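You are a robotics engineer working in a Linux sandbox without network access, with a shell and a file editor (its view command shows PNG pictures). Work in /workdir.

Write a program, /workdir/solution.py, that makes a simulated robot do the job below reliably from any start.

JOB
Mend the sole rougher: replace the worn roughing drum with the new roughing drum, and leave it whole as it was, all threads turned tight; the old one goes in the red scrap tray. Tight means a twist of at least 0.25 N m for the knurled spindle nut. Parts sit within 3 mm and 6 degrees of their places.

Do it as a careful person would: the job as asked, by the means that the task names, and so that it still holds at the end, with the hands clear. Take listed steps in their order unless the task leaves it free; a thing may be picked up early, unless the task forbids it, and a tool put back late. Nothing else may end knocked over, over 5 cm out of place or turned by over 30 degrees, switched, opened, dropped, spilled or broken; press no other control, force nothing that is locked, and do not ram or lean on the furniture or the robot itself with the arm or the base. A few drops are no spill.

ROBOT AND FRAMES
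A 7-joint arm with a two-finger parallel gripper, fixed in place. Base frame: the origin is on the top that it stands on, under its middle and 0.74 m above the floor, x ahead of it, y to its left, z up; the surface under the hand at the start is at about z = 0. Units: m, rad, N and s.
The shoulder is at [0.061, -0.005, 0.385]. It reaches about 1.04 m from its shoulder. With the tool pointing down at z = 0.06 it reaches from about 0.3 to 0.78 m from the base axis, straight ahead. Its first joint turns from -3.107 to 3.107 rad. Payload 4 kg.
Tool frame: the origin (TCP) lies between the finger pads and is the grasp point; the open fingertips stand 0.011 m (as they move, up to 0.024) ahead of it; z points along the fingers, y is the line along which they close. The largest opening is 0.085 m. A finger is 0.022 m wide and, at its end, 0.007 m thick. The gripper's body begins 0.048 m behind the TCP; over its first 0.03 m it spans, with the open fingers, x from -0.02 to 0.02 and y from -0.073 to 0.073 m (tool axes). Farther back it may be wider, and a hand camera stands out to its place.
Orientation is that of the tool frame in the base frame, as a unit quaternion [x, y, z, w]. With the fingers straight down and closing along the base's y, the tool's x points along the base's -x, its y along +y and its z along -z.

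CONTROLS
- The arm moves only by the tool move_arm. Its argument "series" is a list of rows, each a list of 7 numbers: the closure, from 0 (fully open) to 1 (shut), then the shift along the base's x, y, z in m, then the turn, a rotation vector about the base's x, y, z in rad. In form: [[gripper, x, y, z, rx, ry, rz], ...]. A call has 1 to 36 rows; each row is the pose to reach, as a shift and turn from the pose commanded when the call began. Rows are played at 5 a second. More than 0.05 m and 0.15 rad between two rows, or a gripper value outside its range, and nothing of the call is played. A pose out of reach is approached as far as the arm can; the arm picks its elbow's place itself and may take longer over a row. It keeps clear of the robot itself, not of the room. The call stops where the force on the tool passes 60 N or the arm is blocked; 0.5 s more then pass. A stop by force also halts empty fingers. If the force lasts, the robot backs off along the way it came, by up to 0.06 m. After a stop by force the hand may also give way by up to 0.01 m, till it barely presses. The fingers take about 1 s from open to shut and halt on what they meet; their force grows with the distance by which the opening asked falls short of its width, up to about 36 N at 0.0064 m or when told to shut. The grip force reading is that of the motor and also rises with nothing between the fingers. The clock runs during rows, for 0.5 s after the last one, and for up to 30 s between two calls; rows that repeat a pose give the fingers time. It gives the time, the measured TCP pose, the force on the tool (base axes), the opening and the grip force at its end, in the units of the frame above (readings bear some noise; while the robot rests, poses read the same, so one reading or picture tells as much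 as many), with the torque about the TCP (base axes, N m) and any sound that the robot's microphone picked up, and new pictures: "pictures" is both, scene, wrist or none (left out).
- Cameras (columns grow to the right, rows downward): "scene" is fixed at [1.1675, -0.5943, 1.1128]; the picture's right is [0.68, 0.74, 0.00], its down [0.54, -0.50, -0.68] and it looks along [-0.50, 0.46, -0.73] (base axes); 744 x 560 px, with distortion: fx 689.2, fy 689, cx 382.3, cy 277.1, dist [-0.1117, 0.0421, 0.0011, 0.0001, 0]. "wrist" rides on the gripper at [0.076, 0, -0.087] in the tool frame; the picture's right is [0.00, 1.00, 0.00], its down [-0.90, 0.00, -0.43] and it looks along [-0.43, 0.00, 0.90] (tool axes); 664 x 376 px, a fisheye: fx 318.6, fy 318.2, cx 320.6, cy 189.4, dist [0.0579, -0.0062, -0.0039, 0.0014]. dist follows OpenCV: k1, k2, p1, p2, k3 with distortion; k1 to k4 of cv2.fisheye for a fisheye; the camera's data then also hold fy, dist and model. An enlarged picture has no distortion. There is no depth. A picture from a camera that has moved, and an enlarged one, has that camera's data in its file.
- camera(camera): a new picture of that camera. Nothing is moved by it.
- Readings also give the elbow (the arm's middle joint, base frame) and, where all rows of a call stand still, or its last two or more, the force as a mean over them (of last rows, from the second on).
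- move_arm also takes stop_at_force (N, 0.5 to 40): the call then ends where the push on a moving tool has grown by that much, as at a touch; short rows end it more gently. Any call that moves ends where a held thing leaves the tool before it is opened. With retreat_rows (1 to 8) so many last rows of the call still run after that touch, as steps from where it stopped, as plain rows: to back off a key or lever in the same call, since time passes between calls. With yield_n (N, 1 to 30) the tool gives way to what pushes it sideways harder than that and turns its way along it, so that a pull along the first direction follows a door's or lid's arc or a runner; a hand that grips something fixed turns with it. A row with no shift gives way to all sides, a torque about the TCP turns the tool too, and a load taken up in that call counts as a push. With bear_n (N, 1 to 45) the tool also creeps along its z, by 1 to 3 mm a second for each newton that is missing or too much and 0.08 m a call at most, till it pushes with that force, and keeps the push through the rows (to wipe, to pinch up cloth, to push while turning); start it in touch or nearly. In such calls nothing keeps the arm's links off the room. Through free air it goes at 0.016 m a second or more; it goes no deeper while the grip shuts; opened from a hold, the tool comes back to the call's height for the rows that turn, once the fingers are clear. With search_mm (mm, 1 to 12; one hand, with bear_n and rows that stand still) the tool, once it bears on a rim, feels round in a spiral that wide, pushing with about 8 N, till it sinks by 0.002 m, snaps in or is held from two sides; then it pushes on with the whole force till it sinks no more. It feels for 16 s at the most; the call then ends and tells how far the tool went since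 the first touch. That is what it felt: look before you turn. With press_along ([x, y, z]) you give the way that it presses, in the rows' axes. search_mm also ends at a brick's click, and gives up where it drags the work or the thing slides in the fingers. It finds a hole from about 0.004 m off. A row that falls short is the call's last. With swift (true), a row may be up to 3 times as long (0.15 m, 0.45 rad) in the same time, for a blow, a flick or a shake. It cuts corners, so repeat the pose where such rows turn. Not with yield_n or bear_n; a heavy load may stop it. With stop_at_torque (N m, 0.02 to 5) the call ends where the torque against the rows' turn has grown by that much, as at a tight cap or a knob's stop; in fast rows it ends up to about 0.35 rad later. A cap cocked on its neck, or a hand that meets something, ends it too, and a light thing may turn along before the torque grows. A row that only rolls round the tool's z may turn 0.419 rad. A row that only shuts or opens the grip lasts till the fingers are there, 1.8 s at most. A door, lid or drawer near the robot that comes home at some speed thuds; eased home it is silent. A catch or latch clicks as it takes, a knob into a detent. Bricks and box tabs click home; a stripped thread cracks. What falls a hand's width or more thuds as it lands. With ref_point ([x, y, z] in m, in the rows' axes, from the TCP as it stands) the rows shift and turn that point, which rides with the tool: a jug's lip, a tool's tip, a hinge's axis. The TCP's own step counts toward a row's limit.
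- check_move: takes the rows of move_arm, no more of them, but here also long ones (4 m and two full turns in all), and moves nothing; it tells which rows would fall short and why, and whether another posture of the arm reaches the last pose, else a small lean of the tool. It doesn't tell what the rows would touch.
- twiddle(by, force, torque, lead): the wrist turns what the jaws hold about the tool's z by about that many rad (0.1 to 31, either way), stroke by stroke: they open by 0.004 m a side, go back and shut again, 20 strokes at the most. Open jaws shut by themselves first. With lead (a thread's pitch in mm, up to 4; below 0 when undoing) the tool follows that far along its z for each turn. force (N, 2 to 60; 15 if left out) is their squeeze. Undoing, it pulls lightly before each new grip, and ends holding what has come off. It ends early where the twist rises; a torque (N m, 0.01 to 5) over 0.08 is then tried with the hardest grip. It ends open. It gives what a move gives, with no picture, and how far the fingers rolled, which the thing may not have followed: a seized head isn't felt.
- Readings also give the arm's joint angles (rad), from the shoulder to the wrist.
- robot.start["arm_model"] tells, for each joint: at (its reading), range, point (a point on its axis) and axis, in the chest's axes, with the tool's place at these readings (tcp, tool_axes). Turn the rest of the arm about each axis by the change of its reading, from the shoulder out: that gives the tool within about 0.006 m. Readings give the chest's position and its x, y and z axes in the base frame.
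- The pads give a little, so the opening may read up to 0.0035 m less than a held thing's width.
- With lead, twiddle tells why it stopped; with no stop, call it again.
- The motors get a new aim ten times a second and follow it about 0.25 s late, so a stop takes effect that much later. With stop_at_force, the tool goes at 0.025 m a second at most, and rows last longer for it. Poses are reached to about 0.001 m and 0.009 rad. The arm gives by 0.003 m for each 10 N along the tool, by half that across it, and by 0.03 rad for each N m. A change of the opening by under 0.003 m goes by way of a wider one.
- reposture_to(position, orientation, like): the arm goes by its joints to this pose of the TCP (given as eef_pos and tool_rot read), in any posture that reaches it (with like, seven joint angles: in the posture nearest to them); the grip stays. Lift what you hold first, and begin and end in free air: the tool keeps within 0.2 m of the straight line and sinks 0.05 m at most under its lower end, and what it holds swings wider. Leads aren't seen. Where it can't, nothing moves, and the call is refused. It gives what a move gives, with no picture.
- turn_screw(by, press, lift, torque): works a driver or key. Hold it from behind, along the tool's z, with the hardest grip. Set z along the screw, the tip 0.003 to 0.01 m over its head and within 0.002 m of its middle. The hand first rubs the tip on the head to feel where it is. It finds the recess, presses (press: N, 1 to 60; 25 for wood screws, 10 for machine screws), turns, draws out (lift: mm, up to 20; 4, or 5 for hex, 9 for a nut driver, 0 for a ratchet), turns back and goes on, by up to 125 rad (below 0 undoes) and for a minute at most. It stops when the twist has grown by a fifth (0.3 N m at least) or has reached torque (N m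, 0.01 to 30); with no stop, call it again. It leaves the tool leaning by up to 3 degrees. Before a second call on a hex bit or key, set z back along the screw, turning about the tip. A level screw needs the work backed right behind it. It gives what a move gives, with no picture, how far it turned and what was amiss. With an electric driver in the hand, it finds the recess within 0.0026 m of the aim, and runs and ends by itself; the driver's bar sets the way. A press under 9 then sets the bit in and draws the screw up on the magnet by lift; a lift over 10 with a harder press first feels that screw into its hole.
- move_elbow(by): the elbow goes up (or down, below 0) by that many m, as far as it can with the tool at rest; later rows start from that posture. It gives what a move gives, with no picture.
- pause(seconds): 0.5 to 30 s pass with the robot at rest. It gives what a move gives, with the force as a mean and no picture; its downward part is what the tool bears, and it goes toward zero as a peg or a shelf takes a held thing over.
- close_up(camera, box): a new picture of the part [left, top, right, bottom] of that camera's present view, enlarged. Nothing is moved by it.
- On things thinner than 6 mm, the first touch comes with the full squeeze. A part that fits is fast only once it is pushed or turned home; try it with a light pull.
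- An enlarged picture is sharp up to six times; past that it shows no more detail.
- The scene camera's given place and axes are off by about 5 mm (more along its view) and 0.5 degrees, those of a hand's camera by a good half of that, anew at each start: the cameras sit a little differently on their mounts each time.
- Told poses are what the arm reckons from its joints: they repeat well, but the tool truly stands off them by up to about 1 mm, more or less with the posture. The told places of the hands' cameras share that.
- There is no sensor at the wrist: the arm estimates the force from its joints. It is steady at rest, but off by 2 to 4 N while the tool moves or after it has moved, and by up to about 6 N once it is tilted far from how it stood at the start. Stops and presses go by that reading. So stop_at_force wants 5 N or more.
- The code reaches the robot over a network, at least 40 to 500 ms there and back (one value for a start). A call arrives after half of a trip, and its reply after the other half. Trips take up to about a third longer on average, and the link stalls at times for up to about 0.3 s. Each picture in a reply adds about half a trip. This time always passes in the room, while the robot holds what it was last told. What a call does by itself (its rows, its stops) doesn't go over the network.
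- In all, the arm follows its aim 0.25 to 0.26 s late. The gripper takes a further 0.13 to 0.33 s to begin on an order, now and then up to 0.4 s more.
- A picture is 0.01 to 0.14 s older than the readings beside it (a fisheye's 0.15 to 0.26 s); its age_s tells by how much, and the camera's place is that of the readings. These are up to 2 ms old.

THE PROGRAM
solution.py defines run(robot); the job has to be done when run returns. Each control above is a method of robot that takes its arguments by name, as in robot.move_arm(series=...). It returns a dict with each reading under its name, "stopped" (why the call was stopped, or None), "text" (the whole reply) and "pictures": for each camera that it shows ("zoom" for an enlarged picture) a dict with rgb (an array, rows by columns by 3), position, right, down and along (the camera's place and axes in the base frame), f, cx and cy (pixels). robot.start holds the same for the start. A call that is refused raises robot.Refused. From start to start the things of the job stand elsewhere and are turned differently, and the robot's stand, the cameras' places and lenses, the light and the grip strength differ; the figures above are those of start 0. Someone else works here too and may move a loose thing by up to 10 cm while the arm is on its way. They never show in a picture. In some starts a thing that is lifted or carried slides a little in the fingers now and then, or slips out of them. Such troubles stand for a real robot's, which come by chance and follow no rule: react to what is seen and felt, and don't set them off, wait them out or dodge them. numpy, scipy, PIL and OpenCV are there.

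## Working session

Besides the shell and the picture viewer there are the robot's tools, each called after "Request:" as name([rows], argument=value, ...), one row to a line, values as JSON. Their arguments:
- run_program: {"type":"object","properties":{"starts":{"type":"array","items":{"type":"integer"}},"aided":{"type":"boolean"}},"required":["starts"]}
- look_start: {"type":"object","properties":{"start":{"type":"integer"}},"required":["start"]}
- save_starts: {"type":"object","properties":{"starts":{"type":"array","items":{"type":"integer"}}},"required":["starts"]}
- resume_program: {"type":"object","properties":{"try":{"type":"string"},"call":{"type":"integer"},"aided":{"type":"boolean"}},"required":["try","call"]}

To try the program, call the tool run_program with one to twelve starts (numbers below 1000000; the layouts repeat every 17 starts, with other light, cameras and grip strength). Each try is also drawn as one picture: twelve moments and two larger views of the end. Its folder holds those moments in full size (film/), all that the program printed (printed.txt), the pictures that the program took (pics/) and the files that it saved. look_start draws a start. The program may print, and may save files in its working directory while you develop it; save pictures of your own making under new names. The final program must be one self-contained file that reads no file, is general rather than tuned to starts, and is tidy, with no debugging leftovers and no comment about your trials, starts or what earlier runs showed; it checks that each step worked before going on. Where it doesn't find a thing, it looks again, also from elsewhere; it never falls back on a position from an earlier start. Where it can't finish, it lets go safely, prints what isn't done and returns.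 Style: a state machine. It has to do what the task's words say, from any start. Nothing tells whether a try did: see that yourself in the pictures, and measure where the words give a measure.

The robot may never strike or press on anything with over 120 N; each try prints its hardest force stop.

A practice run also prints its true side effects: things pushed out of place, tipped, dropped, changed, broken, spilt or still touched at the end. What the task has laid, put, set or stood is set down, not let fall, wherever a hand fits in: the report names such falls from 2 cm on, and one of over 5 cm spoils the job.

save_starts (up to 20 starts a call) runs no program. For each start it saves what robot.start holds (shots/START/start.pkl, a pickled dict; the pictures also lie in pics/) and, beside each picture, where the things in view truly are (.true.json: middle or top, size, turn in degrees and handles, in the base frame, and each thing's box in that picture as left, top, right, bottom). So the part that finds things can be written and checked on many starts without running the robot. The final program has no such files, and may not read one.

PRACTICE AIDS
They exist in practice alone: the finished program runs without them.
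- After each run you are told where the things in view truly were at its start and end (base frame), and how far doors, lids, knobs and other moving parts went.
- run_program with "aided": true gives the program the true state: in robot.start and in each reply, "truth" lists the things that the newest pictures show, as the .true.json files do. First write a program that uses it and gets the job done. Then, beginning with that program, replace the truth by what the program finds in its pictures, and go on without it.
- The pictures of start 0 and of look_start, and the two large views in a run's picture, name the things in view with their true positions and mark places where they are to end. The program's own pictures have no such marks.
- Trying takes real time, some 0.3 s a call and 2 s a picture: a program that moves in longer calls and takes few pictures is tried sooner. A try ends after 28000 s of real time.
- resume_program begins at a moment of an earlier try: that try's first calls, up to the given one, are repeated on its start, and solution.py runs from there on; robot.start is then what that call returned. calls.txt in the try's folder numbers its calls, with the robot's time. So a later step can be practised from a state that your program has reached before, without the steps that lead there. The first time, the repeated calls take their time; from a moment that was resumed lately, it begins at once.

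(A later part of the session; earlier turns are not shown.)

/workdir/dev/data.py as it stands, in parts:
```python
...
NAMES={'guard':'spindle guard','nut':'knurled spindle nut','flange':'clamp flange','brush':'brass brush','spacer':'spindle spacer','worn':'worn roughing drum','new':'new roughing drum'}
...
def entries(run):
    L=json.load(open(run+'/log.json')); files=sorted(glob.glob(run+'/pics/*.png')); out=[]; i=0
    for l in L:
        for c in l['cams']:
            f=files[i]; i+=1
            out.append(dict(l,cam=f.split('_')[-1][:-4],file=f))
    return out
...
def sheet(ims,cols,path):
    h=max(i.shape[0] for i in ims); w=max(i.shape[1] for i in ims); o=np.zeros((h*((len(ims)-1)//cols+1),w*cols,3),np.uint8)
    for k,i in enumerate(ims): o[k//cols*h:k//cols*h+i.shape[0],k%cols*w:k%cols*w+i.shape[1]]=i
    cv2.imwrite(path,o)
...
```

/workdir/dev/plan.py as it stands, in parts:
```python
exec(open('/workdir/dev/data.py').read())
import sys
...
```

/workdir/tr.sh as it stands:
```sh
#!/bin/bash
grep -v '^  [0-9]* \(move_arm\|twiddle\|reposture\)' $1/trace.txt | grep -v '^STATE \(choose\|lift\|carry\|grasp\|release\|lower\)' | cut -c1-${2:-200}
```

```bash
cd /workdir && ./tr.sh runs/017_start1 | sed -n 1,140p; grep -E '^  (4[0-9]|6[0-3]) ' runs/017_start1/trace.txt | cut -c1-250
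```

```text
STATE survey guard laid aside
  UNWIND
  CAL [370.6  -5.1  -0. ] -0.30 [-1.1  2.2  0.3] [-0.11, 0.16, 0.12] err=[ 0.6 -0.2 -1.4] lean=0.0/0 yaw=-0.3
  SURVEY tray [744.9 -88.8  -2.1] leaflet [360.7 202.2   1.1] drum [ 504.9 -137.2   -1.7]
STATE approach guard laid aside
  grip cost 0.01 [0.02, 0.39, 0.0, 2.25, 0.0, 0.5, -0.03]
  HELD carry guard 0.84 shift=[-1.2 -0.   0.1] err=[ 0.1 -0.1 -1.2] lean=0.3/0 yaw=-0.6
  SIGHT release guard 0.80 err=[ 0.3 -0.1 -1.8] lean=0.0/0 yaw=0.1
STATE approach spindle nut laid aside
  grip cost 0.44 [-0.02, 0.49, 0.0, 2.28, 0.0, 0.37, 0.01]
STATE unscrew spindle nut laid aside
  HELD carry spindle nut 0.59 shift=[-5.4 -0.5  4.8] err=[-0.9  1.3 -3.4] lean=27.0/0 yaw=-17.0
SETBACK State.RELEASE Hindered('a pose is out of reach')
STATE hunt spindle nut laid aside
SETBACK State.HUNT Hindered('a pose is out of reach')
STATE hunt spindle nut laid aside
SETBACK State.HUNT Hindered('a pose is out of reach')
STATE hunt spindle nut laid aside
SETBACK State.HUNT Hindered('a pose is out of reach')
STATE hunt spindle nut laid aside
SETBACK State.HUNT Hindered('a pose is out of reach')
STATE hunt spindle nut laid aside
SETBACK State.HUNT Hindered('a pose is out of reach')
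STATE hunt spindle nut laid aside
SETBACK State.HUNT Hindered('a pose is out of reach')
STATE hunt spindle nut laid aside
SETBACK State.HUNT Hindered('a pose is out of reach')
STATE hunt spindle nut laid aside
SETBACK State.HUNT Hindered('a pose is out of reach')
STATE hunt spindle nut laid aside
  UNWIND
  FALLEN hunt spindle nut 0.79 err=[-0.3 -0.2 -2.7] lean=1.2/0 yaw=16.9
  FALLEN hunt spindle nut 0.75 err=[ 0.3 -0.  -0.5] lean=2.0/0 yaw=17.0
STATE approach clamp flange laid aside
  grip cost 0.07 [-0.02, 0.53, 0.0, 2.29, 0.0, 0.32, 0.01]
  HELD carry clamp flange 0.73 shift=[ 0.7 -0.  -1.2] err=[ 2.  -0.1  0.8] lean=1.2/0
  SIGHT release clamp flange 0.73 err=[ 0.3  0.4 -0.8] lean=0.0/0
STATE approach brass brush laid aside
  grip cost 0.05 [-0.02, 0.56, 0.0, 2.3, 0.0, 0.28, 0.01]
  HELD carry brass brush 0.53 shift=[ 0.3  0.4 -1. ] err=[ 1.   0.3 -0. ] lean=0.6/0
  SIGHT release brass brush 0.78 err=[-0.1 -0.2 -1. ] lean=0.0/0
STATE approach spacer laid aside
  grip cost 1.07 [-0.02, 0.64, 0.0, 2.31, 0.0, 0.19, 0.01]
  HELD carry spacer 0.79 shift=[-0.5 -0.6  1.3] err=[ 0.1  0.7 -0.7] lean=0.8/0
  SIGHT release spacer 0.87 err=[ 0.7 -0.2 -0.6] lean=0.0/0
STATE approach worn drum put in the scrap tray
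  grip cost 2.80 [-0.01, 1.02, 0.0, 1.67, 0.0, 1.07, 0.0]
  HELD carry worn drum 0.68 shift=[ 1.8 -0.4  5.3] err=[ 0.8 -0.1 -0.1] lean=1.1/1
  HELD carry worn drum 0.64 shift=[-0.2 -0.   0.1] err=[ 0.8  0.4 -0.4] lean=0.3/0
  SIGHT release worn drum 0.72 err=[ 0.5 -0.5 -0.5] lean=0.0/0
STATE approach new drum fitted to the machine
  SIGHT approach new drum 0.75 err=[ 0.3  0.5 -1.6] lean=0.0/0
  SIGHT approach new drum 0.67 err=[ 0.7 -0.2 -0.6] lean=0.0/0
  grip cost 2.06 [-0.48, 1.28, 0.0, 1.09, -0.27, 1.34, -0.33]
  HELD carry new drum 0.76 shift=[-0.   0.1  0.4] err=[ 0.4 -0.1 -0.3] lean=0.6/0
  SIGHT release new drum 0.74 err=[-0.1  0.4 -1. ] lean=0.7/0
STATE approach spacer fitted to the machine
  SIGHT approach spacer 0.91 err=[ 1.  -0.3 -0.2] lean=0.0/0
  SIGHT approach spacer 0.87 err=[ 0.3  0.2 -0.6] lean=0.0/0
  SIGHT approach spacer 0.88 err=[ 0.5  0.6 -0.7] lean=0.0/0
  SIGHT approach spacer 0.83 err=[ 0.5  0.3 -0.7] lean=0.0/0
  grip cost 3.28 [-0.06, 1.0, 0.0, 1.72, -0.77, 0.39, 1.83]
  HELD carry spacer 0.82 shift=[-6.4  0.   5.6] err=[ 0.8  3.  -7.7] lean=10.5/0
SETBACK State.LOWER Setback('it has not come to rest in its place')
  HELD carry spacer 0.95 shift=[ 5.8  0.5 -5.5] err=[ 0.3  0.5 -1.8] lean=0.6/4
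  SIGHT release spacer 0.75 err=[ 0.  -0.3 -1.7] lean=0.0/0
STATE approach brass brush fitted to the machine
  SIGHT approach brass brush 0.82 err=[-0.  -0.4 -0.4] lean=0.0/0
  SIGHT approach brass brush 0.73 err=[ 0.  -0.2 -0.8] lean=0.0/0
  grip cost 0.05 [-0.29, 1.09, 0.0, 1.32, 0.0, 0.73, -0.0]
SETBACK State.LIFT Dropped('it has left the fingers')
STATE hunt brass brush fitted to the machine
  FALLEN hunt brass brush 0.74 err=[ 1.1 -0.4 -3.5] lean=1.3/0
  FALLEN hunt brass brush 0.82 err=[ 1.   0.4 -0.4] lean=0.7/0
STATE approach brass brush fitted to the machine
  SIGHT approach brass brush 0.82 err=[ 1.1  0.5 -0.4] lean=0.0/0
  SIGHT approach brass brush 0.73 err=[ 1.   0.5 -0.9] lean=0.0/0
  grip cost 0.06 [-0.31, 1.08, 0.0, 1.34, 0.0, 0.72, -0.03]
  HELD carry brass brush 0.61 shift=[-0.2  0.2  7.5] err=[ 0.3  0.1 -1.2] lean=0.9/0
  SIGHT release brass brush 0.77 err=[ 1.1 -0.2 -0.1] lean=0.4/0
STATE approach clamp flange fitted to the machine
  SIGHT approach clamp flange 0.90 err=[ 0.1  0.1 -0.6] lean=0.0/0
  SIGHT approach clamp flange 0.65 err=[ 0.2 -0.1  0.3] lean=0.0/0
  grip cost 0.18 [-0.05, 1.0, 0.0, 1.66, 0.0, 0.48, 0.05]
  HELD carry clamp flange 0.85 shift=[ 0.9 -0.  -1.3] err=[1.6 0.2 0.7] lean=1.5/0
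  SIGHT release clamp flange 0.70 err=[1.6 0.  0.6] lean=1.0/0
STATE approach spindle nut fitted to the machine
  SIGHT approach spindle nut 0.82 err=[ 0.  -0.1 -1.2] lean=0.0/0 yaw=-17.4
  SIGHT approach spindle nut 0.81 err=[-0.3  0.  -1.4] lean=0.0/0 yaw=17.4
  grip cost 0.90 [-0.46, 0.9, 0.0, 2.06, 0.0, 0.18, 0.03]
  HELD carry spindle nut 0.71 shift=[ 0.2 -0.4  1.3] err=[-0.6  0.5 -1.6] lean=0.4/0 yaw=17.7
STATE screw spindle nut fitted to the machine
  SIGHT release spindle nut 0.79 err=[ 1.   0.4 -2.1] lean=0.5/0 yaw=16.4
STATE approach guard fitted to the machine
  SIGHT approach guard 0.85 err=[ 0.8  0.2 -1.1] lean=0.0/0 yaw=-0.0
  SIGHT approach guard 0.85 err=[ 0.4  0.2 -1.4] lean=0.0/0 yaw=0.0
  grip cost 0.03 [0.17, 0.97, 0.0, 1.12, 0.0, 1.05, -0.17]
  HELD carry guard 0.83 shift=[-0.  -0.1 -0.8] err=[ 0.2 -0.1 -0.9] lean=0.5/0 yaw=-0.7
  SIGHT release guard 0.87 err=[ 0.8 -0.1 -1.4] lean=0.1/0 yaw=-0.2
STATE finish  
END True
  40 move_arm[5] t=289.8 p=[0.3931, -0.159, 0.0449] F=[-0.4, 0.0, -0.4] w=0.0359 g=24.5 q=[-0.05, 1.0, 0.24, 2.51, -0.13, -0.74, -0.56] 
  41 move_arm[5] t=291.5 p=[0.3934, -0.1583, 0.031] F=[-0.4, -0.7, 3.1] w=0.0359 g=23.7 q=[-0.06, 1.05, 0.23, 2.5, -0.13, -0.77, -0.57] ["stopped in row 5: the force on the tool changed by as much as was asked; the commanded pose now lies on the row'
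  42 move_arm[3] t=293.3 p=[0.3931, -0.1585, 0.031] F=[0.1, -0.4, 1.6] w=0.0504 g=0.0 q=[-0.06, 1.05, 0.23, 2.5, -0.14, -0.77, -0.58] 
  43 move_arm[2] t=294.5 p=[0.3867, -0.1515, 0.0487] F=[0.3, 0.2, 1.4] w=0.0504 g=0.1 q=[-0.09, 0.99, 0.16, 2.53, -0.23, -0.76, -0.48] 
  44 move_arm[2] t=300.3 p=[0.3817, -0.1461, 0.0651] F=[0.5, 0.5, -0.2] w=0.0504 g=0.1 q=[-1.01, 1.81, -1.47, 2.53, -0.99, -2.02, 0.9] ['out of reach, approached as far as the arm can: row 1 (row 1: joint 4, 6 at its end (1 is at the shoulder); short
  45 move_arm[3] t=302.1 p=[0.3818, -0.1453, 0.0643] F=[0.1, 0.9, -1.4] w=0.0624 g=0.0 q=[-1.0, 1.81, -1.47, 2.53, -0.98, -2.03, 0.9] 
  46 move_arm[5] t=303.1 p=[0.3817, -0.144, 0.0703] F=[0.2, -0.3, 0.1] w=0.0624 g=0.0 q=[-0.99, 1.81, -1.5, 2.53, -1.01, -2.05, 0.9] ['out of reach, approached as far as the arm can: row 1 (row 1: joint 4, 6 at its end (1 is at the shoulder); short b
  47 move_arm[3] t=304.9 p=[0.3817, -0.1439, 0.0701] F=[0.0, -0.3, 0.5] w=0.0744 g=0.0 q=[-0.99, 1.81, -1.5, 2.53, -1.01, -2.05, 0.9] 
  48 move_arm[5] t=305.9 p=[0.3816, -0.1422, 0.0769] F=[0.7, 0.0, -0.4] w=0.0744 g=0.1 q=[-0.98, 1.77, -1.5, 2.53, -1.06, -2.02, 0.86] ['out of reach, approached as far as the arm can: row 1 (row 1: joint 4, 6 at its end (1 is at the shoulder); short
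  49 move_arm[3] t=307.7 p=[0.3809, -0.1417, 0.0765] F=[0.7, -1.0, 0.3] w=0.0853 g=0.1 q=[-0.98, 1.77, -1.5, 2.53, -1.06, -2.02, 0.85] 
  60 move_arm[5] t=321.4 p=[0.3715, -0.1174, 0.1459] F=[0.4, -1.1, 0.8] w=0.0853 g=0.1 q=[-0.88, 1.31, -1.5, 2.53, -1.42, -1.68, 0.65] ['out of reach, approached as far as the arm can: row 3 (row 3: joint 4 at its end (1 is at the shoulder); short by
  61 move_arm[3] t=322.7 p=[0.3714, -0.1174, 0.1457] F=[0.6, -1.6, 1.2] w=0.0853 g=0.1 q=[-0.88, 1.31, -1.5, 2.53, -1.42, -1.68, 0.65] 
  62 move_arm[5] t=324.5 p=[0.3536, -0.0939, 0.2092] F=[1.5, 0.4, 0.1] w=0.0853 g=0.2 q=[-0.88, 0.98, -1.59, 2.52, -1.68, -1.47, 0.67] 
  63 move_arm[6] t=326.5 p=[0.3533, -0.0938, 0.3801] F=[0.6, -0.3, 1.1] w=0.0853 g=0.0 q=[-1.2, 0.79, -2.12, 2.17, -2.11, -1.69, 1.15] 
```

```bash
cd /workdir && sed -n '/STATE approach worn drum/,$p' runs/017_start6/trace.txt | grep -v '^STATE choose' | sed 's/stopped in row \([0-9]*\): the force on the tool changed.*/TOUCH \1/; s/ q=\[[^]]*\]//' | cut -c1-260
```

```text
STATE approach worn drum put in the scrap tray
  84 move_arm[20] t=363.5 p=[0.4016, -0.273, 0.3107] F=[-1.1, -0.7, 0.9] w=0.0688 g=0.1 
  85 move_arm[4] t=364.9 p=[0.4024, -0.2732, 0.1594] F=[-2.0, -0.8, 0.9] w=0.0688 g=0.0 
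STATE grasp worn drum put in the scrap tray
  grip cost 2.32 [-0.89, 1.01, 0.0, 1.67, -0.61, 0.94, 2.69]
  86 move_arm[3] t=366.1 p=[0.4135, -0.2287, 0.0952] F=[-1.3, -1.2, 0.5] w=0.0688 g=0.0 
  87 move_arm[6] t=367.9 p=[0.4176, -0.2122, 0.0705] F=[-2.4, -0.8, 0.0] w=0.0688 g=0.1 
  88 move_arm[3] t=369.7 p=[0.4178, -0.2125, 0.0709] F=[-2.3, -1.3, -0.4] w=0.0513 g=31.2 
STATE lift worn drum put in the scrap tray
  89 move_arm[9] t=372.1 p=[0.4177, -0.2133, 0.2004] F=[-1.3, -2.1, 0.0] w=0.0513 g=30.8 
STATE carry worn drum put in the scrap tray
  90 move_arm[7] t=374.1 p=[0.6115, -0.1306, 0.1733] F=[-1.3, -0.7, -0.5] w=0.0513 g=31.3 
  91 move_arm[1] t=374.9 p=[0.6112, -0.1304, 0.1728] F=[-1.2, -0.7, -0.7] w=0.0513 g=31.1 
  92 move_arm[2 wrist] t=375.9 p=[0.611, -0.1302, 0.1728] F=[-1.5, -0.4, -0.8] w=0.0513 g=31.5 
  HELD carry worn drum 0.74 shift=[ 0.1  1.  -0.5] err=[ 0.4 -0.7  0.4] lean=3.2/0
  93 move_arm[3] t=377.4 p=[0.6118, -0.1303, 0.0921] F=[-0.4, -0.3, -0.5] w=0.0513 g=30.6 
  94 move_arm[2 wrist] t=378.4 p=[0.6119, -0.1308, 0.0924] F=[-0.7, -0.9, -0.9] w=0.0513 g=30.5 
  HELD carry worn drum 0.87 shift=[-1.4 -0.9  0.7] err=[ 0.2  0.  -1.3] lean=2.1/3
STATE lower worn drum put in the scrap tray
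  95 move_arm[2] t=379.7 p=[0.6118, -0.132, 0.0487] F=[-1.2, -0.8, -0.6] w=0.0513 g=30.6 
  96 move_arm[5] t=381.5 p=[0.6119, -0.1317, 0.0332] F=[-2.2, -0.9, 1.0] w=0.0513 g=31.0 ["TOUCH 5
STATE release worn drum put in the scrap tray
  97 move_arm[3] t=383.5 p=[0.6119, -0.1317, 0.0332] F=[-1.4, -0.6, 0.6] w=0.0651 g=0.1 
  98 move_arm[3] t=384.7 p=[0.6034, -0.1396, 0.0493] F=[-1.0, -0.7, 0.1] w=0.0651 g=0.0 
  99 move_arm[2] t=385.7 p=[0.5841, -0.1608, 0.0904] F=[-1.2, -1.5, -0.4] w=0.0651 g=0.1 
  100 move_arm[2 wrist] t=386.7 p=[0.5843, -0.1611, 0.0902] F=[-1.3, -1.7, -0.4] w=0.0651 g=0.1 
  SIGHT release worn drum 0.78 err=[ 0.2 -0.2 -1.6] lean=0.0/0
STATE approach new drum fitted to the machine
  101 move_arm[20] t=391.6 p=[0.5247, -0.2226, 0.1204] F=[-1.2, -0.3, -0.4] w=0.0692 g=0.1 
  102 move_arm[15] t=395.2 p=[0.5825, -0.2877, 0.1258] F=[0.2, -0.5, -0.2] w=0.0692 g=0.2 
  103 move_arm[1] t=396.0 p=[0.5826, -0.2872, 0.1259] F=[-0.3, -0.5, -0.6] w=0.0692 g=0.1 
  104 move_arm[2 wrist] t=396.9 p=[0.5826, -0.2872, 0.1259] F=[-0.4, -0.4, -0.8] w=0.0692 g=0.0 
  SIGHT approach new drum 0.82 err=[ 0.1 -0.7 -0.7] lean=0.0/0
  105 move_arm[3] t=398.3 p=[0.5718, -0.3336, 0.0618] F=[1.6, 0.1, -1.5] w=0.0692 g=0.0 
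  106 move_arm[2 wrist] t=399.3 p=[0.5709, -0.3338, 0.0615] F=[1.8, -0.1, -1.4] w=0.0692 g=0.1 
  SIGHT approach new drum 0.89 err=[ 0.2 -0.6  0.2] lean=0.0/0
STATE grasp new drum fitted to the machine
  grip cost 1.67 [-0.32, 1.2, 0.0, 1.31, 0.92, 0.8, -2.19]
  107 move_arm[1] t=400.2 p=[0.5701, -0.3394, 0.0534] F=[0.5, 0.1, -0.8] w=0.0692 g=0.0 
  108 move_arm[6] t=402.0 p=[0.5657, -0.3557, 0.0285] F=[0.8, 0.7, -0.4] w=0.0692 g=0.0 
  109 move_arm[3] t=404.3 p=[0.5653, -0.3558, 0.0288] F=[0.0, 0.0, -0.5] w=0.052 g=39.9 
STATE lift new drum fitted to the machine
  110 move_arm[4] t=405.7 p=[0.5659, -0.3556, 0.0828] F=[0.6, -0.1, -0.5] w=0.052 g=40.1 
STATE carry new drum fitted to the machine
  111 move_arm[20] t=410.4 p=[0.4005, -0.2736, 0.168] F=[1.2, 0.2, 0.3] w=0.052 g=40.2 
  112 move_arm[14] t=413.8 p=[0.4182, -0.2121, 0.201] F=[-0.6, -1.4, 0.9] w=0.052 g=40.6 
  113 move_arm[2 wrist] t=414.8 p=[0.4181, -0.2122, 0.2009] F=[-0.2, -1.4, 0.4] w=0.052 g=40.6 
  HELD carry new drum 0.93 shift=[ 0.4 -0.9  0.4] err=[-0.5 -0.5  0.1] lean=0.7/0
STATE lower new drum fitted to the machine
  114 move_arm[1] t=415.8 p=[0.4181, -0.2137, 0.1834] F=[-1.7, -2.0, -0.3] w=0.052 g=40.1 
  115 move_arm[20] t=420.4 p=[0.4177, -0.2139, 0.086] F=[-1.1, -1.7, 0.5] w=0.052 g=40.5 
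  116 move_arm[5] t=422.2 p=[0.418, -0.2138, 0.0704] F=[-1.6, -1.5, 1.2] w=0.052 g=40.4 ["TOUCH 5
STATE release new drum fitted to the machine
  117 move_arm[3] t=423.8 p=[0.418, -0.2138, 0.0704] F=[-1.5, -0.6, 1.2] w=0.0651 g=0.1 
  118 move_arm[3] t=425.0 p=[0.4151, -0.225, 0.0862] F=[-1.8, -1.0, 0.0] w=0.0651 g=0.1 
  119 move_arm[2] t=426.0 p=[0.4072, -0.2531, 0.1273] F=[-0.9, -1.2, -0.2] w=0.0651 g=0.0 
  120 move_arm[2 wrist] t=427.0 p=[0.4072, -0.2531, 0.1272] F=[-0.9, -1.2, 0.1] w=0.0651 g=0.1 
  SIGHT release new drum 0.83 err=[-1.2  0.5 -0.9] lean=0.6/0
STATE approach spacer fitted to the machine
  121 move_arm[20] t=431.9 p=[0.4609, -0.0646, 0.2137] F=[-1.6, -1.1, 0.8] w=0.046 g=0.1 
  122 move_arm[2] t=433.0 p=[0.4607, -0.065, 0.146] F=[-0.7, -0.6, 1.1] w=0.046 g=0.1 
  123 move_arm[1] t=433.8 p=[0.4606, -0.0651, 0.1465] F=[-0.9, -1.2, 0.3] w=0.046 g=0.0 
  124 move_arm[2 wrist] t=434.8 p=[0.4606, -0.0651, 0.1465] F=[-0.7, -1.3, 0.2] w=0.046 g=0.0 
  SIGHT approach spacer 0.85 err=[ 0.2  0.1 -0.1] lean=0.0/0
  125 move_arm[3] t=436.1 p=[0.4593, -0.065, 0.0657] F=[0.3, -1.9, 0.5] w=0.046 g=0.1 
  126 move_arm[2 wrist] t=437.1 p=[0.4594, -0.0652, 0.0661] F=[0.1, -1.8, -0.1] w=0.046 g=0.0 
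  SIGHT approach spacer 0.81 err=[ 0.3  0.2 -0.6] lean=0.0/0
STATE grasp spacer fitted to the machine
  grip cost 0.95 [-0.16, 0.91, 0.0, 2.0, 0.0, 0.23, -0.13]
  127 move_arm[1] t=438.2 p=[0.4602, -0.0648, 0.0565] F=[-1.7, -1.4, 0.9] w=0.046 g=0.1 
  128 move_arm[7] t=440.2 p=[0.4603, -0.0645, 0.0262] F=[-0.2, -0.3, 0.8] w=0.046 g=0.1 
  129 move_arm[3] t=442.5 p=[0.4605, -0.0645, 0.0262] F=[0.0, -0.5, 0.9] w=0.0283 g=24.9 
STATE lift spacer fitted to the machine
  130 move_arm[4] t=443.9 p=[0.4599, -0.0646, 0.0818] F=[0.0, -2.0, -1.0] w=0.0283 g=25.0 
STATE carry spacer fitted to the machine
  131 move_arm[10] t=446.5 p=[0.4201, -0.2047, 0.1984] F=[0.3, -0.5, 1.0] w=0.0283 g=25.3 
  132 move_arm[2 wrist] t=447.5 p=[0.4201, -0.2047, 0.198] F=[-0.1, -0.4, 0.5] w=0.0283 g=25.0 
  HELD carry spacer 0.81 shift=[-0.3 -0.5  0.9] err=[-0.1 -0.  -1.1] lean=1.3/0
STATE lower spacer fitted to the machine
  133 move_arm[1] t=448.5 p=[0.4209, -0.2062, 0.1815] F=[0.2, -1.2, 0.3] w=0.0283 g=24.7 
  134 move_arm[18] t=452.9 p=[0.4205, -0.2055, 0.104] F=[-0.3, -0.1, 1.5] w=0.0283 g=25.2 ["TOUCH 18
STATE release spacer fitted to the machine
  135 move_arm[3] t=454.7 p=[0.4205, -0.2055, 0.104] F=[0.5, 0.3, 0.8] w=0.0428 g=0.0 
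  136 move_arm[2] t=455.7 p=[0.4208, -0.2058, 0.1242] F=[-0.5, -0.2, -0.2] w=0.0428 g=0.0 
  137 move_arm[2] t=456.7 p=[0.422, -0.2056, 0.1739] F=[-2.1, -1.9, -0.1] w=0.0428 g=0.0 
  138 move_arm[2 wrist] t=457.7 p=[0.4221, -0.2056, 0.1738] F=[-2.1, -1.8, 0.1] w=0.0428 g=0.0 
  SIGHT release spacer 0.86 err=[ 0.1 -0.  -0.2] lean=0.9/0
STATE approach brass brush fitted to the machine
  139 move_arm[16] t=461.8 p=[0.0712, -0.3972, 0.1575] F=[0.0, 0.0, 1.0] w=0.0529 g=0.2 
  140 move_arm[1] t=462.6 p=[0.0712, -0.3973, 0.1572] F=[-0.2, 0.0, 0.5] w=0.0529 g=0.1 
  141 move_arm[2 wrist] t=463.6 p=[0.0712, -0.3973, 0.1573] F=[-0.2, -0.3, 0.9] w=0.0529 g=0.1 
  SIGHT approach brass brush 0.74 err=[-0.2  0.1 -1.1] lean=0.0/0
  142 move_arm[3] t=464.9 p=[0.0704, -0.3971, 0.0769] F=[0.4, -2.4, 0.7] w=0.0529 g=0.1 
  143 move_arm[2 wrist] t=465.9 p=[0.0705, -0.3969, 0.0777] F=[-0.3, -2.2, 0.4] w=0.0529 g=0.1 
  SIGHT approach brass brush 0.62 err=[-0.2 -0.4 -0.2] lean=0.0/0
STATE grasp brass brush fitted to the machine
  grip cost 0.15 [-1.54, 0.88, 0.0, 2.03, 0.0, 0.23, -0.05]
  144 move_arm[1] t=466.9 p=[0.0715, -0.3966, 0.0669] F=[0.0, -0.6, 1.1] w=0.0529 g=0.1 
  145 move_arm[6] t=468.7 p=[0.0707, -0.3975, 0.0372] F=[0.1, -0.7, 0.5] w=0.0529 g=0.0 
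  146 move_arm[3] t=470.7 p=[0.0707, -0.3975, 0.0372] F=[-0.1, -0.9, 0.8] w=0.0345 g=32.8 
STATE lift brass brush fitted to the machine
  147 move_arm[4] t=472.1 p=[0.071, -0.3975, 0.0925] F=[-0.8, -1.2, -3.0] w=0.0345 g=32.7 
STATE carry brass brush fitted to the machine
  148 move_arm[18] t=476.4 p=[0.4199, -0.2046, 0.2096] F=[0.4, -1.2, -0.9] w=0.0345 g=32.2 
  149 move_arm[2 wrist] t=477.4 p=[0.4197, -0.2047, 0.209] F=[-0.3, -0.8, -1.0] w=0.0345 g=32.8 
  HELD carry brass brush 0.57 shift=[ 1.2 -0.9 -1.7] err=[ 0.9 -0.5  1. ] lean=2.7/0
STATE lower brass brush fitted to the machine
  150 move_arm[1] t=478.5 p=[0.4196, -0.206, 0.1907] F=[-1.2, -1.0, -0.3] w=0.0345 g=32.6 
  151 move_arm[15] t=482.1 p=[0.4203, -0.2049, 0.1293] F=[1.2, -2.3, -0.5] w=0.0345 g=32.2 ["TOUCH 15
STATE release brass brush fitted to the machine
  152 move_arm[3] t=483.7 p=[0.4204, -0.2049, 0.1292] F=[0.3, -1.2, 1.3] w=0.0488 g=0.0 
  153 move_arm[3] t=484.9 p=[0.4207, -0.2053, 0.15] F=[-0.9, -0.6, -0.3] w=0.0488 g=0.1 
  154 move_arm[2] t=485.9 p=[0.4224, -0.2049, 0.1996] F=[-0.6, -0.8, -0.6] w=0.0488 g=0.1 
  155 move_arm[2 wrist] t=487.0 p=[0.4227, -0.2051, 0.1996] F=[-1.0, -0.1, 0.0] w=0.0488 g=0.1 
  SIGHT release brass brush 0.79 err=[ 0.1  0.6 -0.3] lean=0.5/0
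STATE approach clamp flange fitted to the machine
  156 move_arm[5] t=488.8 p=[0.4701, -0.3447, 0.1443] F=[-0.6, 0.3, 0.2] w=0.0589 g=0.0 
  157 move_arm[1] t=489.6 p=[0.4698, -0.344, 0.1446] F=[-0.3, 0.4, 0.1] w=0.0589 g=0.0 
  158 move_arm[2 wrist] t=490.6 p=[0.4699, -0.3441, 0.1447] F=[-0.4, 0.6, 0.2] w=0.0589 g=0.1 
  SIGHT approach clamp flange 0.80 err=[0.3 0.2 0. ] lean=0.0/0
  159 move_arm[3] t=491.9 p=[0.47, -0.3434, 0.0648] F=[-0.8, -0.2, 1.2] w=0.0589 g=0.1 
  160 move_arm[2 wrist] t=492.9 p=[0.47, -0.3434, 0.0653] F=[-1.0, -0.1, 0.7] w=0.0589 g=0.0 
  SIGHT approach clamp flange 0.73 err=[ 0.3 -0.2  0.2] lean=0.0/0
STATE grasp clamp flange fitted to the machine
  grip cost 0.18 [-0.7, 1.04, 0.0, 1.52, 0.0, 0.58, -0.07]
  161 move_arm[1] t=493.9 p=[0.4703, -0.3439, 0.0547] F=[-0.9, -0.9, 0.1] w=0.0589 g=0.1 
  162 move_arm[6] t=495.8 p=[0.4707, -0.3445, 0.025] F=[-0.9, 0.4, 0.8] w=0.0589 g=0.1 
  163 move_arm[3] t=497.6 p=[0.4703, -0.3441, 0.0253] F=[-0.3, 1.1, 1.3] w=0.04 g=24.1 
STATE lift clamp flange fitted to the machine
  164 move_arm[4] t=499.0 p=[0.47, -0.3441, 0.0802] F=[-1.0, -1.6, -0.7] w=0.04 g=24.6 
STATE carry clamp flange fitted to the machine
  165 move_arm[8] t=501.2 p=[0.4199, -0.2046, 0.1967] F=[-0.5, -1.1, 0.5] w=0.04 g=24.6 
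  166 move_arm[2 wrist] t=502.2 p=[0.42, -0.2048, 0.1969] F=[-0.7, -1.1, 0.9] w=0.04 g=24.6 
  HELD carry clamp flange 0.80 shift=[ 0.2 -0.5 -1. ] err=[ 1.2 -0.5  0.8] lean=2.0/0
STATE lower clamp flange fitted to the machine
  167 move_arm[1] t=503.2 p=[0.4205, -0.2055, 0.179] F=[-0.8, -0.1, 0.1] w=0.04 g=24.0 
  168 move_arm[10] t=505.9 p=[0.421, -0.2055, 0.141] F=[-0.5, -0.8, 0.4] w=0.04 g=24.4 ["TOUCH 10
STATE release clamp flange fitted to the machine
  169 move_arm[3] t=507.5 p=[0.4206, -0.2048, 0.141] F=[-0.1, -0.6, 0.2] w=0.0545 g=0.1 
  170 move_arm[3] t=508.7 p=[0.4215, -0.2057, 0.161] F=[0.1, -0.7, -0.6] w=0.0545 g=0.0 
  171 move_arm[2] t=509.7 p=[0.4229, -0.2059, 0.2112] F=[-0.2, 0.1, -0.5] w=0.0545 g=0.0 
  172 move_arm[2 wrist] t=510.7 p=[0.423, -0.2059, 0.2112] F=[-0.1, -0.1, 0.0] w=0.0545 g=0.1 
  SIGHT release clamp flange 0.78 err=[ 0.4 -0.5  0.1] lean=0.8/0
STATE approach spindle nut fitted to the machine
  173 move_arm[6] t=513.5 p=[0.3922, -0.3644, 0.1474] F=[0.3, -1.5, 0.3] w=0.0545 g=0.0 
  174 move_arm[1] t=515.1 p=[0.3914, -0.3653, 0.1462] F=[0.4, -1.4, 0.3] w=0.0545 g=0.1 
  175 move_arm[2 wrist] t=516.1 p=[0.3914, -0.3652, 0.1462] F=[-0.1, -1.4, 0.5] w=0.0545 g=0.1 
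  SIGHT approach spindle nut 0.81 err=[-0.3 -0.1 -1.1] lean=0.0/0 yaw=16.9
  176 move_arm[3] t=517.4 p=[0.3915, -0.3649, 0.0661] F=[0.0, -0.7, 0.1] w=0.0545 g=0.0 
  177 move_arm[2 wrist] t=518.4 p=[0.3915, -0.3649, 0.0666] F=[0.2, -0.6, 0.5] w=0.0545 g=0.1 
  SIGHT approach spindle nut 0.79 err=[-0.6  0.4 -1.3] lean=0.0/0 yaw=17.4
STATE grasp spindle nut fitted to the machine
  grip cost 0.65 [-0.83, 0.99, 0.0, 1.69, 0.0, 0.47, 0.13]
  178 move_arm[1] t=519.4 p=[0.3913, -0.3646, 0.0566] F=[0.1, 0.1, 0.6] w=0.0545 g=0.2 
  179 move_arm[7] t=521.4 p=[0.3913, -0.3648, 0.0265] F=[-1.3, -1.7, 0.6] w=0.0545 g=0.0 
  180 move_arm[3] t=523.2 p=[0.3913, -0.3647, 0.0268] F=[-0.9, -1.7, 0.6] w=0.0373 g=36.6 
STATE lift spindle nut fitted to the machine
  181 move_arm[4] t=524.5 p=[0.3914, -0.3645, 0.082] F=[-0.2, -0.2, -0.4] w=0.0373 g=36.2 
STATE carry spindle nut fitted to the machine
  182 move_arm[8] t=527.0 p=[0.42, -0.2044, 0.1989] F=[-0.5, -0.3, 0.9] w=0.0373 g=35.9 
  183 move_arm[2 wrist] t=528.0 p=[0.4197, -0.2046, 0.1985] F=[-0.2, -0.5, 0.3] w=0.0373 g=36.4 
  HELD carry spindle nut 0.70 shift=[-0.3 -0.5  1.7] err=[-1.4  0.8 -2.1] lean=1.0/0 yaw=-17.5
STATE lower spindle nut fitted to the machine
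  184 move_arm[1] t=529.0 p=[0.4205, -0.2051, 0.1837] F=[-1.0, -0.9, 0.0] w=0.0373 g=36.5 
  185 move_arm[6] t=531.0 p=[0.4199, -0.2057, 0.1652] F=[0.5, 0.1, 1.0] w=0.0363 g=33.6 ["TOUCH 6
STATE screw spindle nut fitted to the machine
  186 twiddle[0] t=598.2 p=[0.4205, -0.2051, 0.1625] F=[0.4, -0.9, -0.3] w=0.0545 g=0.1 ['fingers rolled: 16.406', 'strokes: 6']
  187 twiddle[0] t=660.9 p=[0.4197, -0.2047, 0.1595] F=[-1.4, -1.0, -0.4] w=0.0541 g=0.0 ['fingers rolled: 12.392', 'strokes: 5']
  188 twiddle[0] t=721.5 p=[0.4202, -0.2054, 0.1569] F=[-0.5, -0.3, 0.1] w=0.0545 g=0.0 ['fingers rolled: 9.233', 'strokes: 5', 'stopped: the twist at the wrist rose to the torque asked for']
STATE release spindle nut fitted to the machine
  189 move_arm[3] t=723.4 p=[0.4201, -0.2054, 0.1567] F=[-0.2, -0.4, 0.1] w=0.0499 g=0.1 
  190 move_arm[2] t=724.4 p=[0.4207, -0.2055, 0.177] F=[-1.9, -0.9, -0.5] w=0.0499 g=0.0 
  191 move_arm[2] t=725.6 p=[0.4203, -0.2053, 0.2271] F=[-0.2, -0.7, -1.0] w=0.0499 g=0.0 
  192 move_arm[2 wrist] t=726.6 p=[0.4204, -0.2054, 0.2268] F=[-0.5, -0.8, -0.6] w=0.0499 g=0.0 
  SIGHT release spindle nut 0.85 err=[ 0.1 -0.1 -1.1] lean=0.3/0 yaw=17.8
STATE approach guard fitted to the machine
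  193 move_arm[20] t=731.3 p=[0.2958, -0.3149, 0.2608] F=[0.3, -0.5, 0.3] w=0.032 g=0.1 
  194 move_arm[9] t=733.7 p=[0.231, -0.344, 0.2744] F=[0.2, -0.6, 0.5] w=0.032 g=0.0 
  195 move_arm[1] t=734.5 p=[0.2309, -0.344, 0.2754] F=[0.1, -0.9, 0.0] w=0.032 g=0.1 
  196 move_arm[2 wrist] t=735.5 p=[0.2309, -0.3439, 0.2753] F=[0.0, -0.3, -0.2] w=0.032 g=0.0 
  SIGHT approach guard 0.87 err=[-0.2  0.1 -1.5] lean=0.0/0 yaw=0.2
  197 move_arm[3] t=736.9 p=[0.2307, -0.3438, 0.1952] F=[-0.5, 0.1, 0.9] w=0.032 g=0.2 
  198 move_arm[2 wrist] t=737.9 p=[0.2307, -0.3438, 0.1949] F=[-0.3, -0.2, 0.2] w=0.032 g=0.0 
  SIGHT approach guard 0.82 err=[-0.3 -0.  -1.7] lean=0.0/0 yaw=-0.2
STATE grasp guard fitted to the machine
  grip cost 0.24 [-1.11, 0.58, 0.0, 2.05, 0.0, 0.52, 1.11]
  199 move_arm[1] t=739.0 p=[0.2308, -0.3439, 0.1849] F=[-1.1, -0.7, 0.5] w=0.032 g=0.1 
  200 move_arm[6] t=740.8 p=[0.2305, -0.3436, 0.1547] F=[0.4, -1.3, 1.6] w=0.032 g=0.1 
  201 move_arm[3] t=742.5 p=[0.2312, -0.3443, 0.1552] F=[0.3, -1.1, 0.6] w=0.014 g=25.8 
STATE lift guard fitted to the machine
  202 move_arm[4] t=744.1 p=[0.2312, -0.3442, 0.2102] F=[0.3, -0.6, -2.3] w=0.014 g=26.8 
STATE carry guard fitted to the machine
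  203 move_arm[12] t=747.2 p=[0.4193, -0.1928, 0.327] F=[0.8, -0.3, -0.7] w=0.014 g=26.5 
  204 move_arm[2 wrist] t=748.2 p=[0.4194, -0.1927, 0.3271] F=[0.9, -0.2, -1.5] w=0.014 g=26.1 
  HELD carry guard 0.84 shift=[-1.5 -0.4  0.3] err=[-0.7 -0.4 -1.6] lean=0.4/0 yaw=0.6
STATE lower guard fitted to the machine
  205 move_arm[1] t=749.2 p=[0.4203, -0.1925, 0.3098] F=[-0.4, -0.8, -1.6] w=0.014 g=25.8 
  206 move_arm[20] t=753.8 p=[0.4207, -0.193, 0.2101] F=[0.3, 0.0, -0.4] w=0.014 g=26.2 
  207 move_arm[6] t=755.8 p=[0.4208, -0.1936, 0.1888] F=[-0.5, -0.8, 0.4] w=0.014 g=26.4 ["TOUCH 6
STATE release guard fitted to the machine
  208 move_arm[3] t=757.4 p=[0.4208, -0.1936, 0.1887] F=[0.0, -1.0, 0.6] w=0.0283 g=0.1 
  209 move_arm[2] t=758.4 p=[0.4205, -0.193, 0.2094] F=[0.0, -0.8, -0.2] w=0.0283 g=0.0 
  210 move_arm[2] t=759.5 p=[0.4196, -0.1931, 0.2584] F=[-0.7, -0.6, -0.3] w=0.0283 g=0.1 
  211 move_arm[2 wrist] t=760.5 p=[0.4196, -0.193, 0.2581] F=[-0.7, -1.0, 0.2] w=0.0283 g=0.1 
  SIGHT release guard 0.89 err=[-0.5  0.2 -1.5] lean=0.1/0 yaw=0.1
STATE finish  
  212 move_arm[3] t=762.2 p=[0.4196, -0.1927, 0.2592] F=[-0.8, -1.0, -0.1] w=0.0405 g=0.0 
  213 move_arm[3] t=763.5 p=[0.4202, -0.1928, 0.3403] F=[-0.2, -1.9, 0.0] w=0.0405 g=0.1 
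END True
```

```bash
cd /workdir && sed -n '/STATE approach spacer fitted/,/STATE hunt brass/p' runs/017_start1/trace.txt | grep -v '^STATE choose' | sed 's/stopped in row \([0-9]*\): the force on the tool changed.*/TOUCH \1/; s/ q=\[[^]]*\]//' | cut -c1-330; cat > /tmp/t2.py <<'E'
exec(open('/workdir/dev/data.py').read())
es=entries('/workdir/runs/017_start1')
ims=[]
for e in es:
    if e['tag'] in('carry spindle nut','carry spacer','lower spacer','approach spacer') and e['cam']=='wrist':
        print(e['call'],e['tag'],e['file'],[(t['centre'],t['tilt']) for t in e['truth'] if t['name'] in (NAMES['nut'] if 'nut' in e['tag'] else NAMES['spacer'],)])
        im=cv2.imread(e['file'])[100:376,170:470]; im=cv2.resize(im,None,fx=1.3,fy=1.3); cv2.putText(im,f"{e['call']} {e['tag']}",(5,20),0,.6,(0,0,255),2); ims.append(im)
sheet(ims,4,'/tmp/o.png')
E
python3 /tmp/t2.py
```

```text
STATE approach spacer fitted to the machine
  150 move_arm[6] t=513.5 p=[0.5313, 0.0436, 0.1464] F=[0.6, -1.1, 0.7] w=0.0468 g=0.0 
  151 move_arm[1] t=514.6 p=[0.5318, 0.044, 0.1466] F=[1.1, -0.9, 1.6] w=0.0468 g=0.1 
  152 move_arm[2 wrist] t=515.8 p=[0.5317, 0.0439, 0.1462] F=[1.1, -1.4, 1.5] w=0.0468 g=0.0 
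  SIGHT approach spacer 0.91 err=[ 1.  -0.3 -0.2] lean=0.0/0
  153 move_arm[3] t=517.3 p=[0.5311, 0.0435, 0.0658] F=[-0.4, -1.2, 1.7] w=0.0468 g=0.0 
  154 move_arm[2 wrist] t=518.5 p=[0.5323, 0.0441, 0.0663] F=[-0.7, -0.8, 0.8] w=0.0468 g=0.1 
  SIGHT approach spacer 0.87 err=[ 0.3  0.2 -0.6] lean=0.0/0
  155 move_arm[3] t=520.1 p=[0.5321, 0.0434, 0.1468] F=[0.6, 0.1, 0.9] w=0.0468 g=0.1 
  156 move_arm[12] t=523.5 p=[0.5701, 0.0206, 0.1437] F=[-0.4, -0.5, -0.4] w=0.0468 g=0.1 
  157 move_arm[1] t=524.5 p=[0.5705, 0.0197, 0.1425] F=[-1.0, -1.1, 0.3] w=0.0468 g=0.1 
  158 move_arm[2 wrist] t=525.8 p=[0.5704, 0.02, 0.1429] F=[-0.1, -0.5, 0.9] w=0.0468 g=0.0 
  SIGHT approach spacer 0.88 err=[ 0.5  0.6 -0.7] lean=0.0/0
  159 move_arm[3] t=527.4 p=[0.5822, 0.0409, 0.0659] F=[-0.6, -0.1, 0.8] w=0.0468 g=0.1 
  160 move_arm[2 wrist] t=528.5 p=[0.5818, 0.0408, 0.0662] F=[-0.8, -0.1, 0.7] w=0.0468 g=0.1 
  SIGHT approach spacer 0.83 err=[ 0.5  0.3 -0.7] lean=0.0/0
STATE grasp spacer fitted to the machine
  grip cost 3.28 [-0.06, 1.0, 0.0, 1.72, -0.77, 0.39, 1.83]
  161 move_arm[1] t=529.7 p=[0.5837, 0.0434, 0.0573] F=[-0.5, 0.0, 1.3] w=0.0468 g=0.1 
  162 move_arm[7] t=531.9 p=[0.5873, 0.0513, 0.0286] F=[0.5, -0.3, 1.4] w=0.0468 g=0.0 
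  163 move_arm[3] t=533.9 p=[0.5871, 0.0512, 0.0286] F=[0.4, -0.4, 1.7] w=0.0299 g=24.0 
STATE lift spacer fitted to the machine
  164 move_arm[4] t=535.4 p=[0.5873, 0.0514, 0.083] F=[-0.8, -0.2, -0.1] w=0.0299 g=23.9 
STATE carry spacer fitted to the machine
  165 move_arm[20] t=540.4 p=[0.4216, 0.0325, 0.1854] F=[0.5, -1.0, 1.5] w=0.0291 g=22.1 
  166 move_arm[8] t=542.8 p=[0.3723, 0.0008, 0.2002] F=[1.2, 0.1, -0.2] w=0.0291 g=21.8 
  167 move_arm[2 wrist] t=544.0 p=[0.3725, 0.0008, 0.2001] F=[1.0, -0.7, -0.3] w=0.0291 g=22.7 
  HELD carry spacer 0.82 shift=[-6.4  0.   5.6] err=[ 0.8  3.  -7.7] lean=10.5/0
STATE lower spacer fitted to the machine
  168 move_arm[2] t=545.4 p=[0.3732, 0.0024, 0.1899] F=[0.0, -1.0, 2.5] w=0.0291 g=22.7 
  169 move_arm[18] t=547.7 p=[0.3727, 0.0022, 0.1669] F=[0.9, -1.8, 2.0] w=0.0283 g=20.1 ["TOUCH 7
  170 move_arm[13] t=551.1 p=[0.3729, 0.0043, 0.1047] F=[0.3, 2.6, 5.0] w=0.0283 g=20.1 
SETBACK State.LOWER Setback('it has not come to rest in its place')
STATE lift spacer fitted to the machine
  171 move_arm[7] t=553.2 p=[0.3727, 0.0031, 0.2073] F=[0.3, -1.2, 1.9] w=0.0283 g=19.7 
STATE carry spacer fitted to the machine
  172 move_arm[20] t=558.1 p=[0.3249, 0.0247, 0.2141] F=[-1.4, -1.5, 1.8] w=0.0283 g=19.9 
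  173 move_arm[9] t=560.6 p=[0.3662, -0.0121, 0.2061] F=[-0.8, 0.0, 1.0] w=0.0283 g=20.2 
  174 move_arm[2 wrist] t=561.8 p=[0.3663, -0.0124, 0.2064] F=[-0.3, -0.6, 1.1] w=0.0283 g=20.4 
  HELD carry spacer 0.95 shift=[ 5.8  0.5 -5.5] err=[ 0.3  0.5 -1.8] lean=0.6/4
STATE lower spacer fitted to the machine
  175 move_arm[1] t=563.0 p=[0.3647, -0.0143, 0.1822] F=[-0.5, 0.3, 0.4] w=0.0283 g=20.3 
  176 move_arm[18] t=567.6 p=[0.3644, -0.0138, 0.1039] F=[-0.9, -0.4, 1.4] w=0.0283 g=20.2 ["TOUCH 18
STATE release spacer fitted to the machine
  177 move_arm[3] t=569.6 p=[0.3645, -0.0138, 0.1039] F=[-1.1, -0.2, -0.3] w=0.0429 g=0.1 
  178 move_arm[2] t=570.9 p=[0.3599, -0.0221, 0.1216] F=[-0.6, -0.3, 1.7] w=0.0429 g=0.0 
  179 move_arm[2] t=572.2 p=[0.3473, -0.0427, 0.1654] F=[-0.3, -0.3, 0.9] w=0.0429 g=0.0 
  180 move_arm[2 wrist] t=573.4 p=[0.3473, -0.0428, 0.1653] F=[-0.6, -0.1, 1.0] w=0.0429 g=0.0 
  SIGHT release spacer 0.75 err=[ 0.  -0.3 -1.7] lean=0.0/0
STATE approach brass brush fitted to the machine
  181 move_arm[16] t=577.6 p=[0.6191, -0.1662, 0.157] F=[-0.5, -0.6, 1.5] w=0.0528 g=0.2 
  182 move_arm[1] t=578.6 p=[0.6193, -0.1662, 0.1574] F=[-1.1, -0.3, 1.5] w=0.0528 g=0.1 
  183 move_arm[2 wrist] t=579.8 p=[0.6192, -0.1663, 0.1572] F=[-1.0, -0.1, 1.5] w=0.0528 g=0.1 
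  SIGHT approach brass brush 0.82 err=[-0.  -0.4 -0.4] lean=0.0/0
  184 move_arm[3] t=581.3 p=[0.6186, -0.1668, 0.0769] F=[0.4, 0.2, 1.6] w=0.0528 g=0.1 
  185 move_arm[2 wrist] t=582.5 p=[0.6185, -0.1665, 0.0772] F=[0.4, -0.5, 1.6] w=0.0528 g=0.2 
  SIGHT approach brass brush 0.73 err=[ 0.  -0.2 -0.8] lean=0.0/0
STATE grasp brass brush fitted to the machine
  grip cost 0.05 [-0.29, 1.09, 0.0, 1.32, 0.0, 0.73, -0.0]
  186 move_arm[1] t=583.6 p=[0.6183, -0.1665, 0.067] F=[0.1, -0.5, 1.8] w=0.0528 g=0.0 
  187 move_arm[6] t=585.6 p=[0.6195, -0.166, 0.0369] F=[-0.1, -1.0, 2.0] w=0.0528 g=0.1 
  188 move_arm[3] t=587.6 p=[0.6194, -0.1659, 0.038] F=[0.0, -1.1, 2.2] w=0.0343 g=19.5 
STATE lift brass brush fitted to the machine
  189 move_arm[4] t=589.6 p=[0.6192, -0.1662, 0.0928] F=[0.4, -0.6, 1.1] w=0.0283 g=0.0 
SETBACK State.LIFT Dropped('it has left the fingers')
STATE hunt brass brush fitted to the machine
39 carry spindle nut /workdir/runs/017_start1/pics/052_wrist.png [([0.4, -0.165, 0.061], 0)]
108 carry spacer /workdir/runs/017_start1/pics/129_wrist.png [([0.53, 0.044, 0.061], 0)]
152 approach spacer /workdir/runs/017_start1/pics/176_wrist.png [([0.531, 0.044, 0.007], 0)]
154 approach spacer /workdir/runs/017_start1/pics/178_wrist.png [([0.59, 0.056, 0.007], 0)]
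158 approach spacer /workdir/runs/017_start1/pics/182_wrist.png [([0.59, 0.056, 0.007], 0)]
160 approach spacer /workdir/runs/017_start1/pics/184_wrist.png [([0.59, 0.056, 0.007], 0)]
167 carry spacer /workdir/runs/017_start1/pics/192_wrist.png [([0.371, -0.005, 0.179], 0)]
174 carry spacer /workdir/runs/017_start1/pics/199_wrist.png [([0.372, -0.004, 0.188], 4)]
246 carry spindle nut /workdir/runs/017_start1/pics/275_wrist.png [([0.371, -0.006, 0.181], 0)]
```

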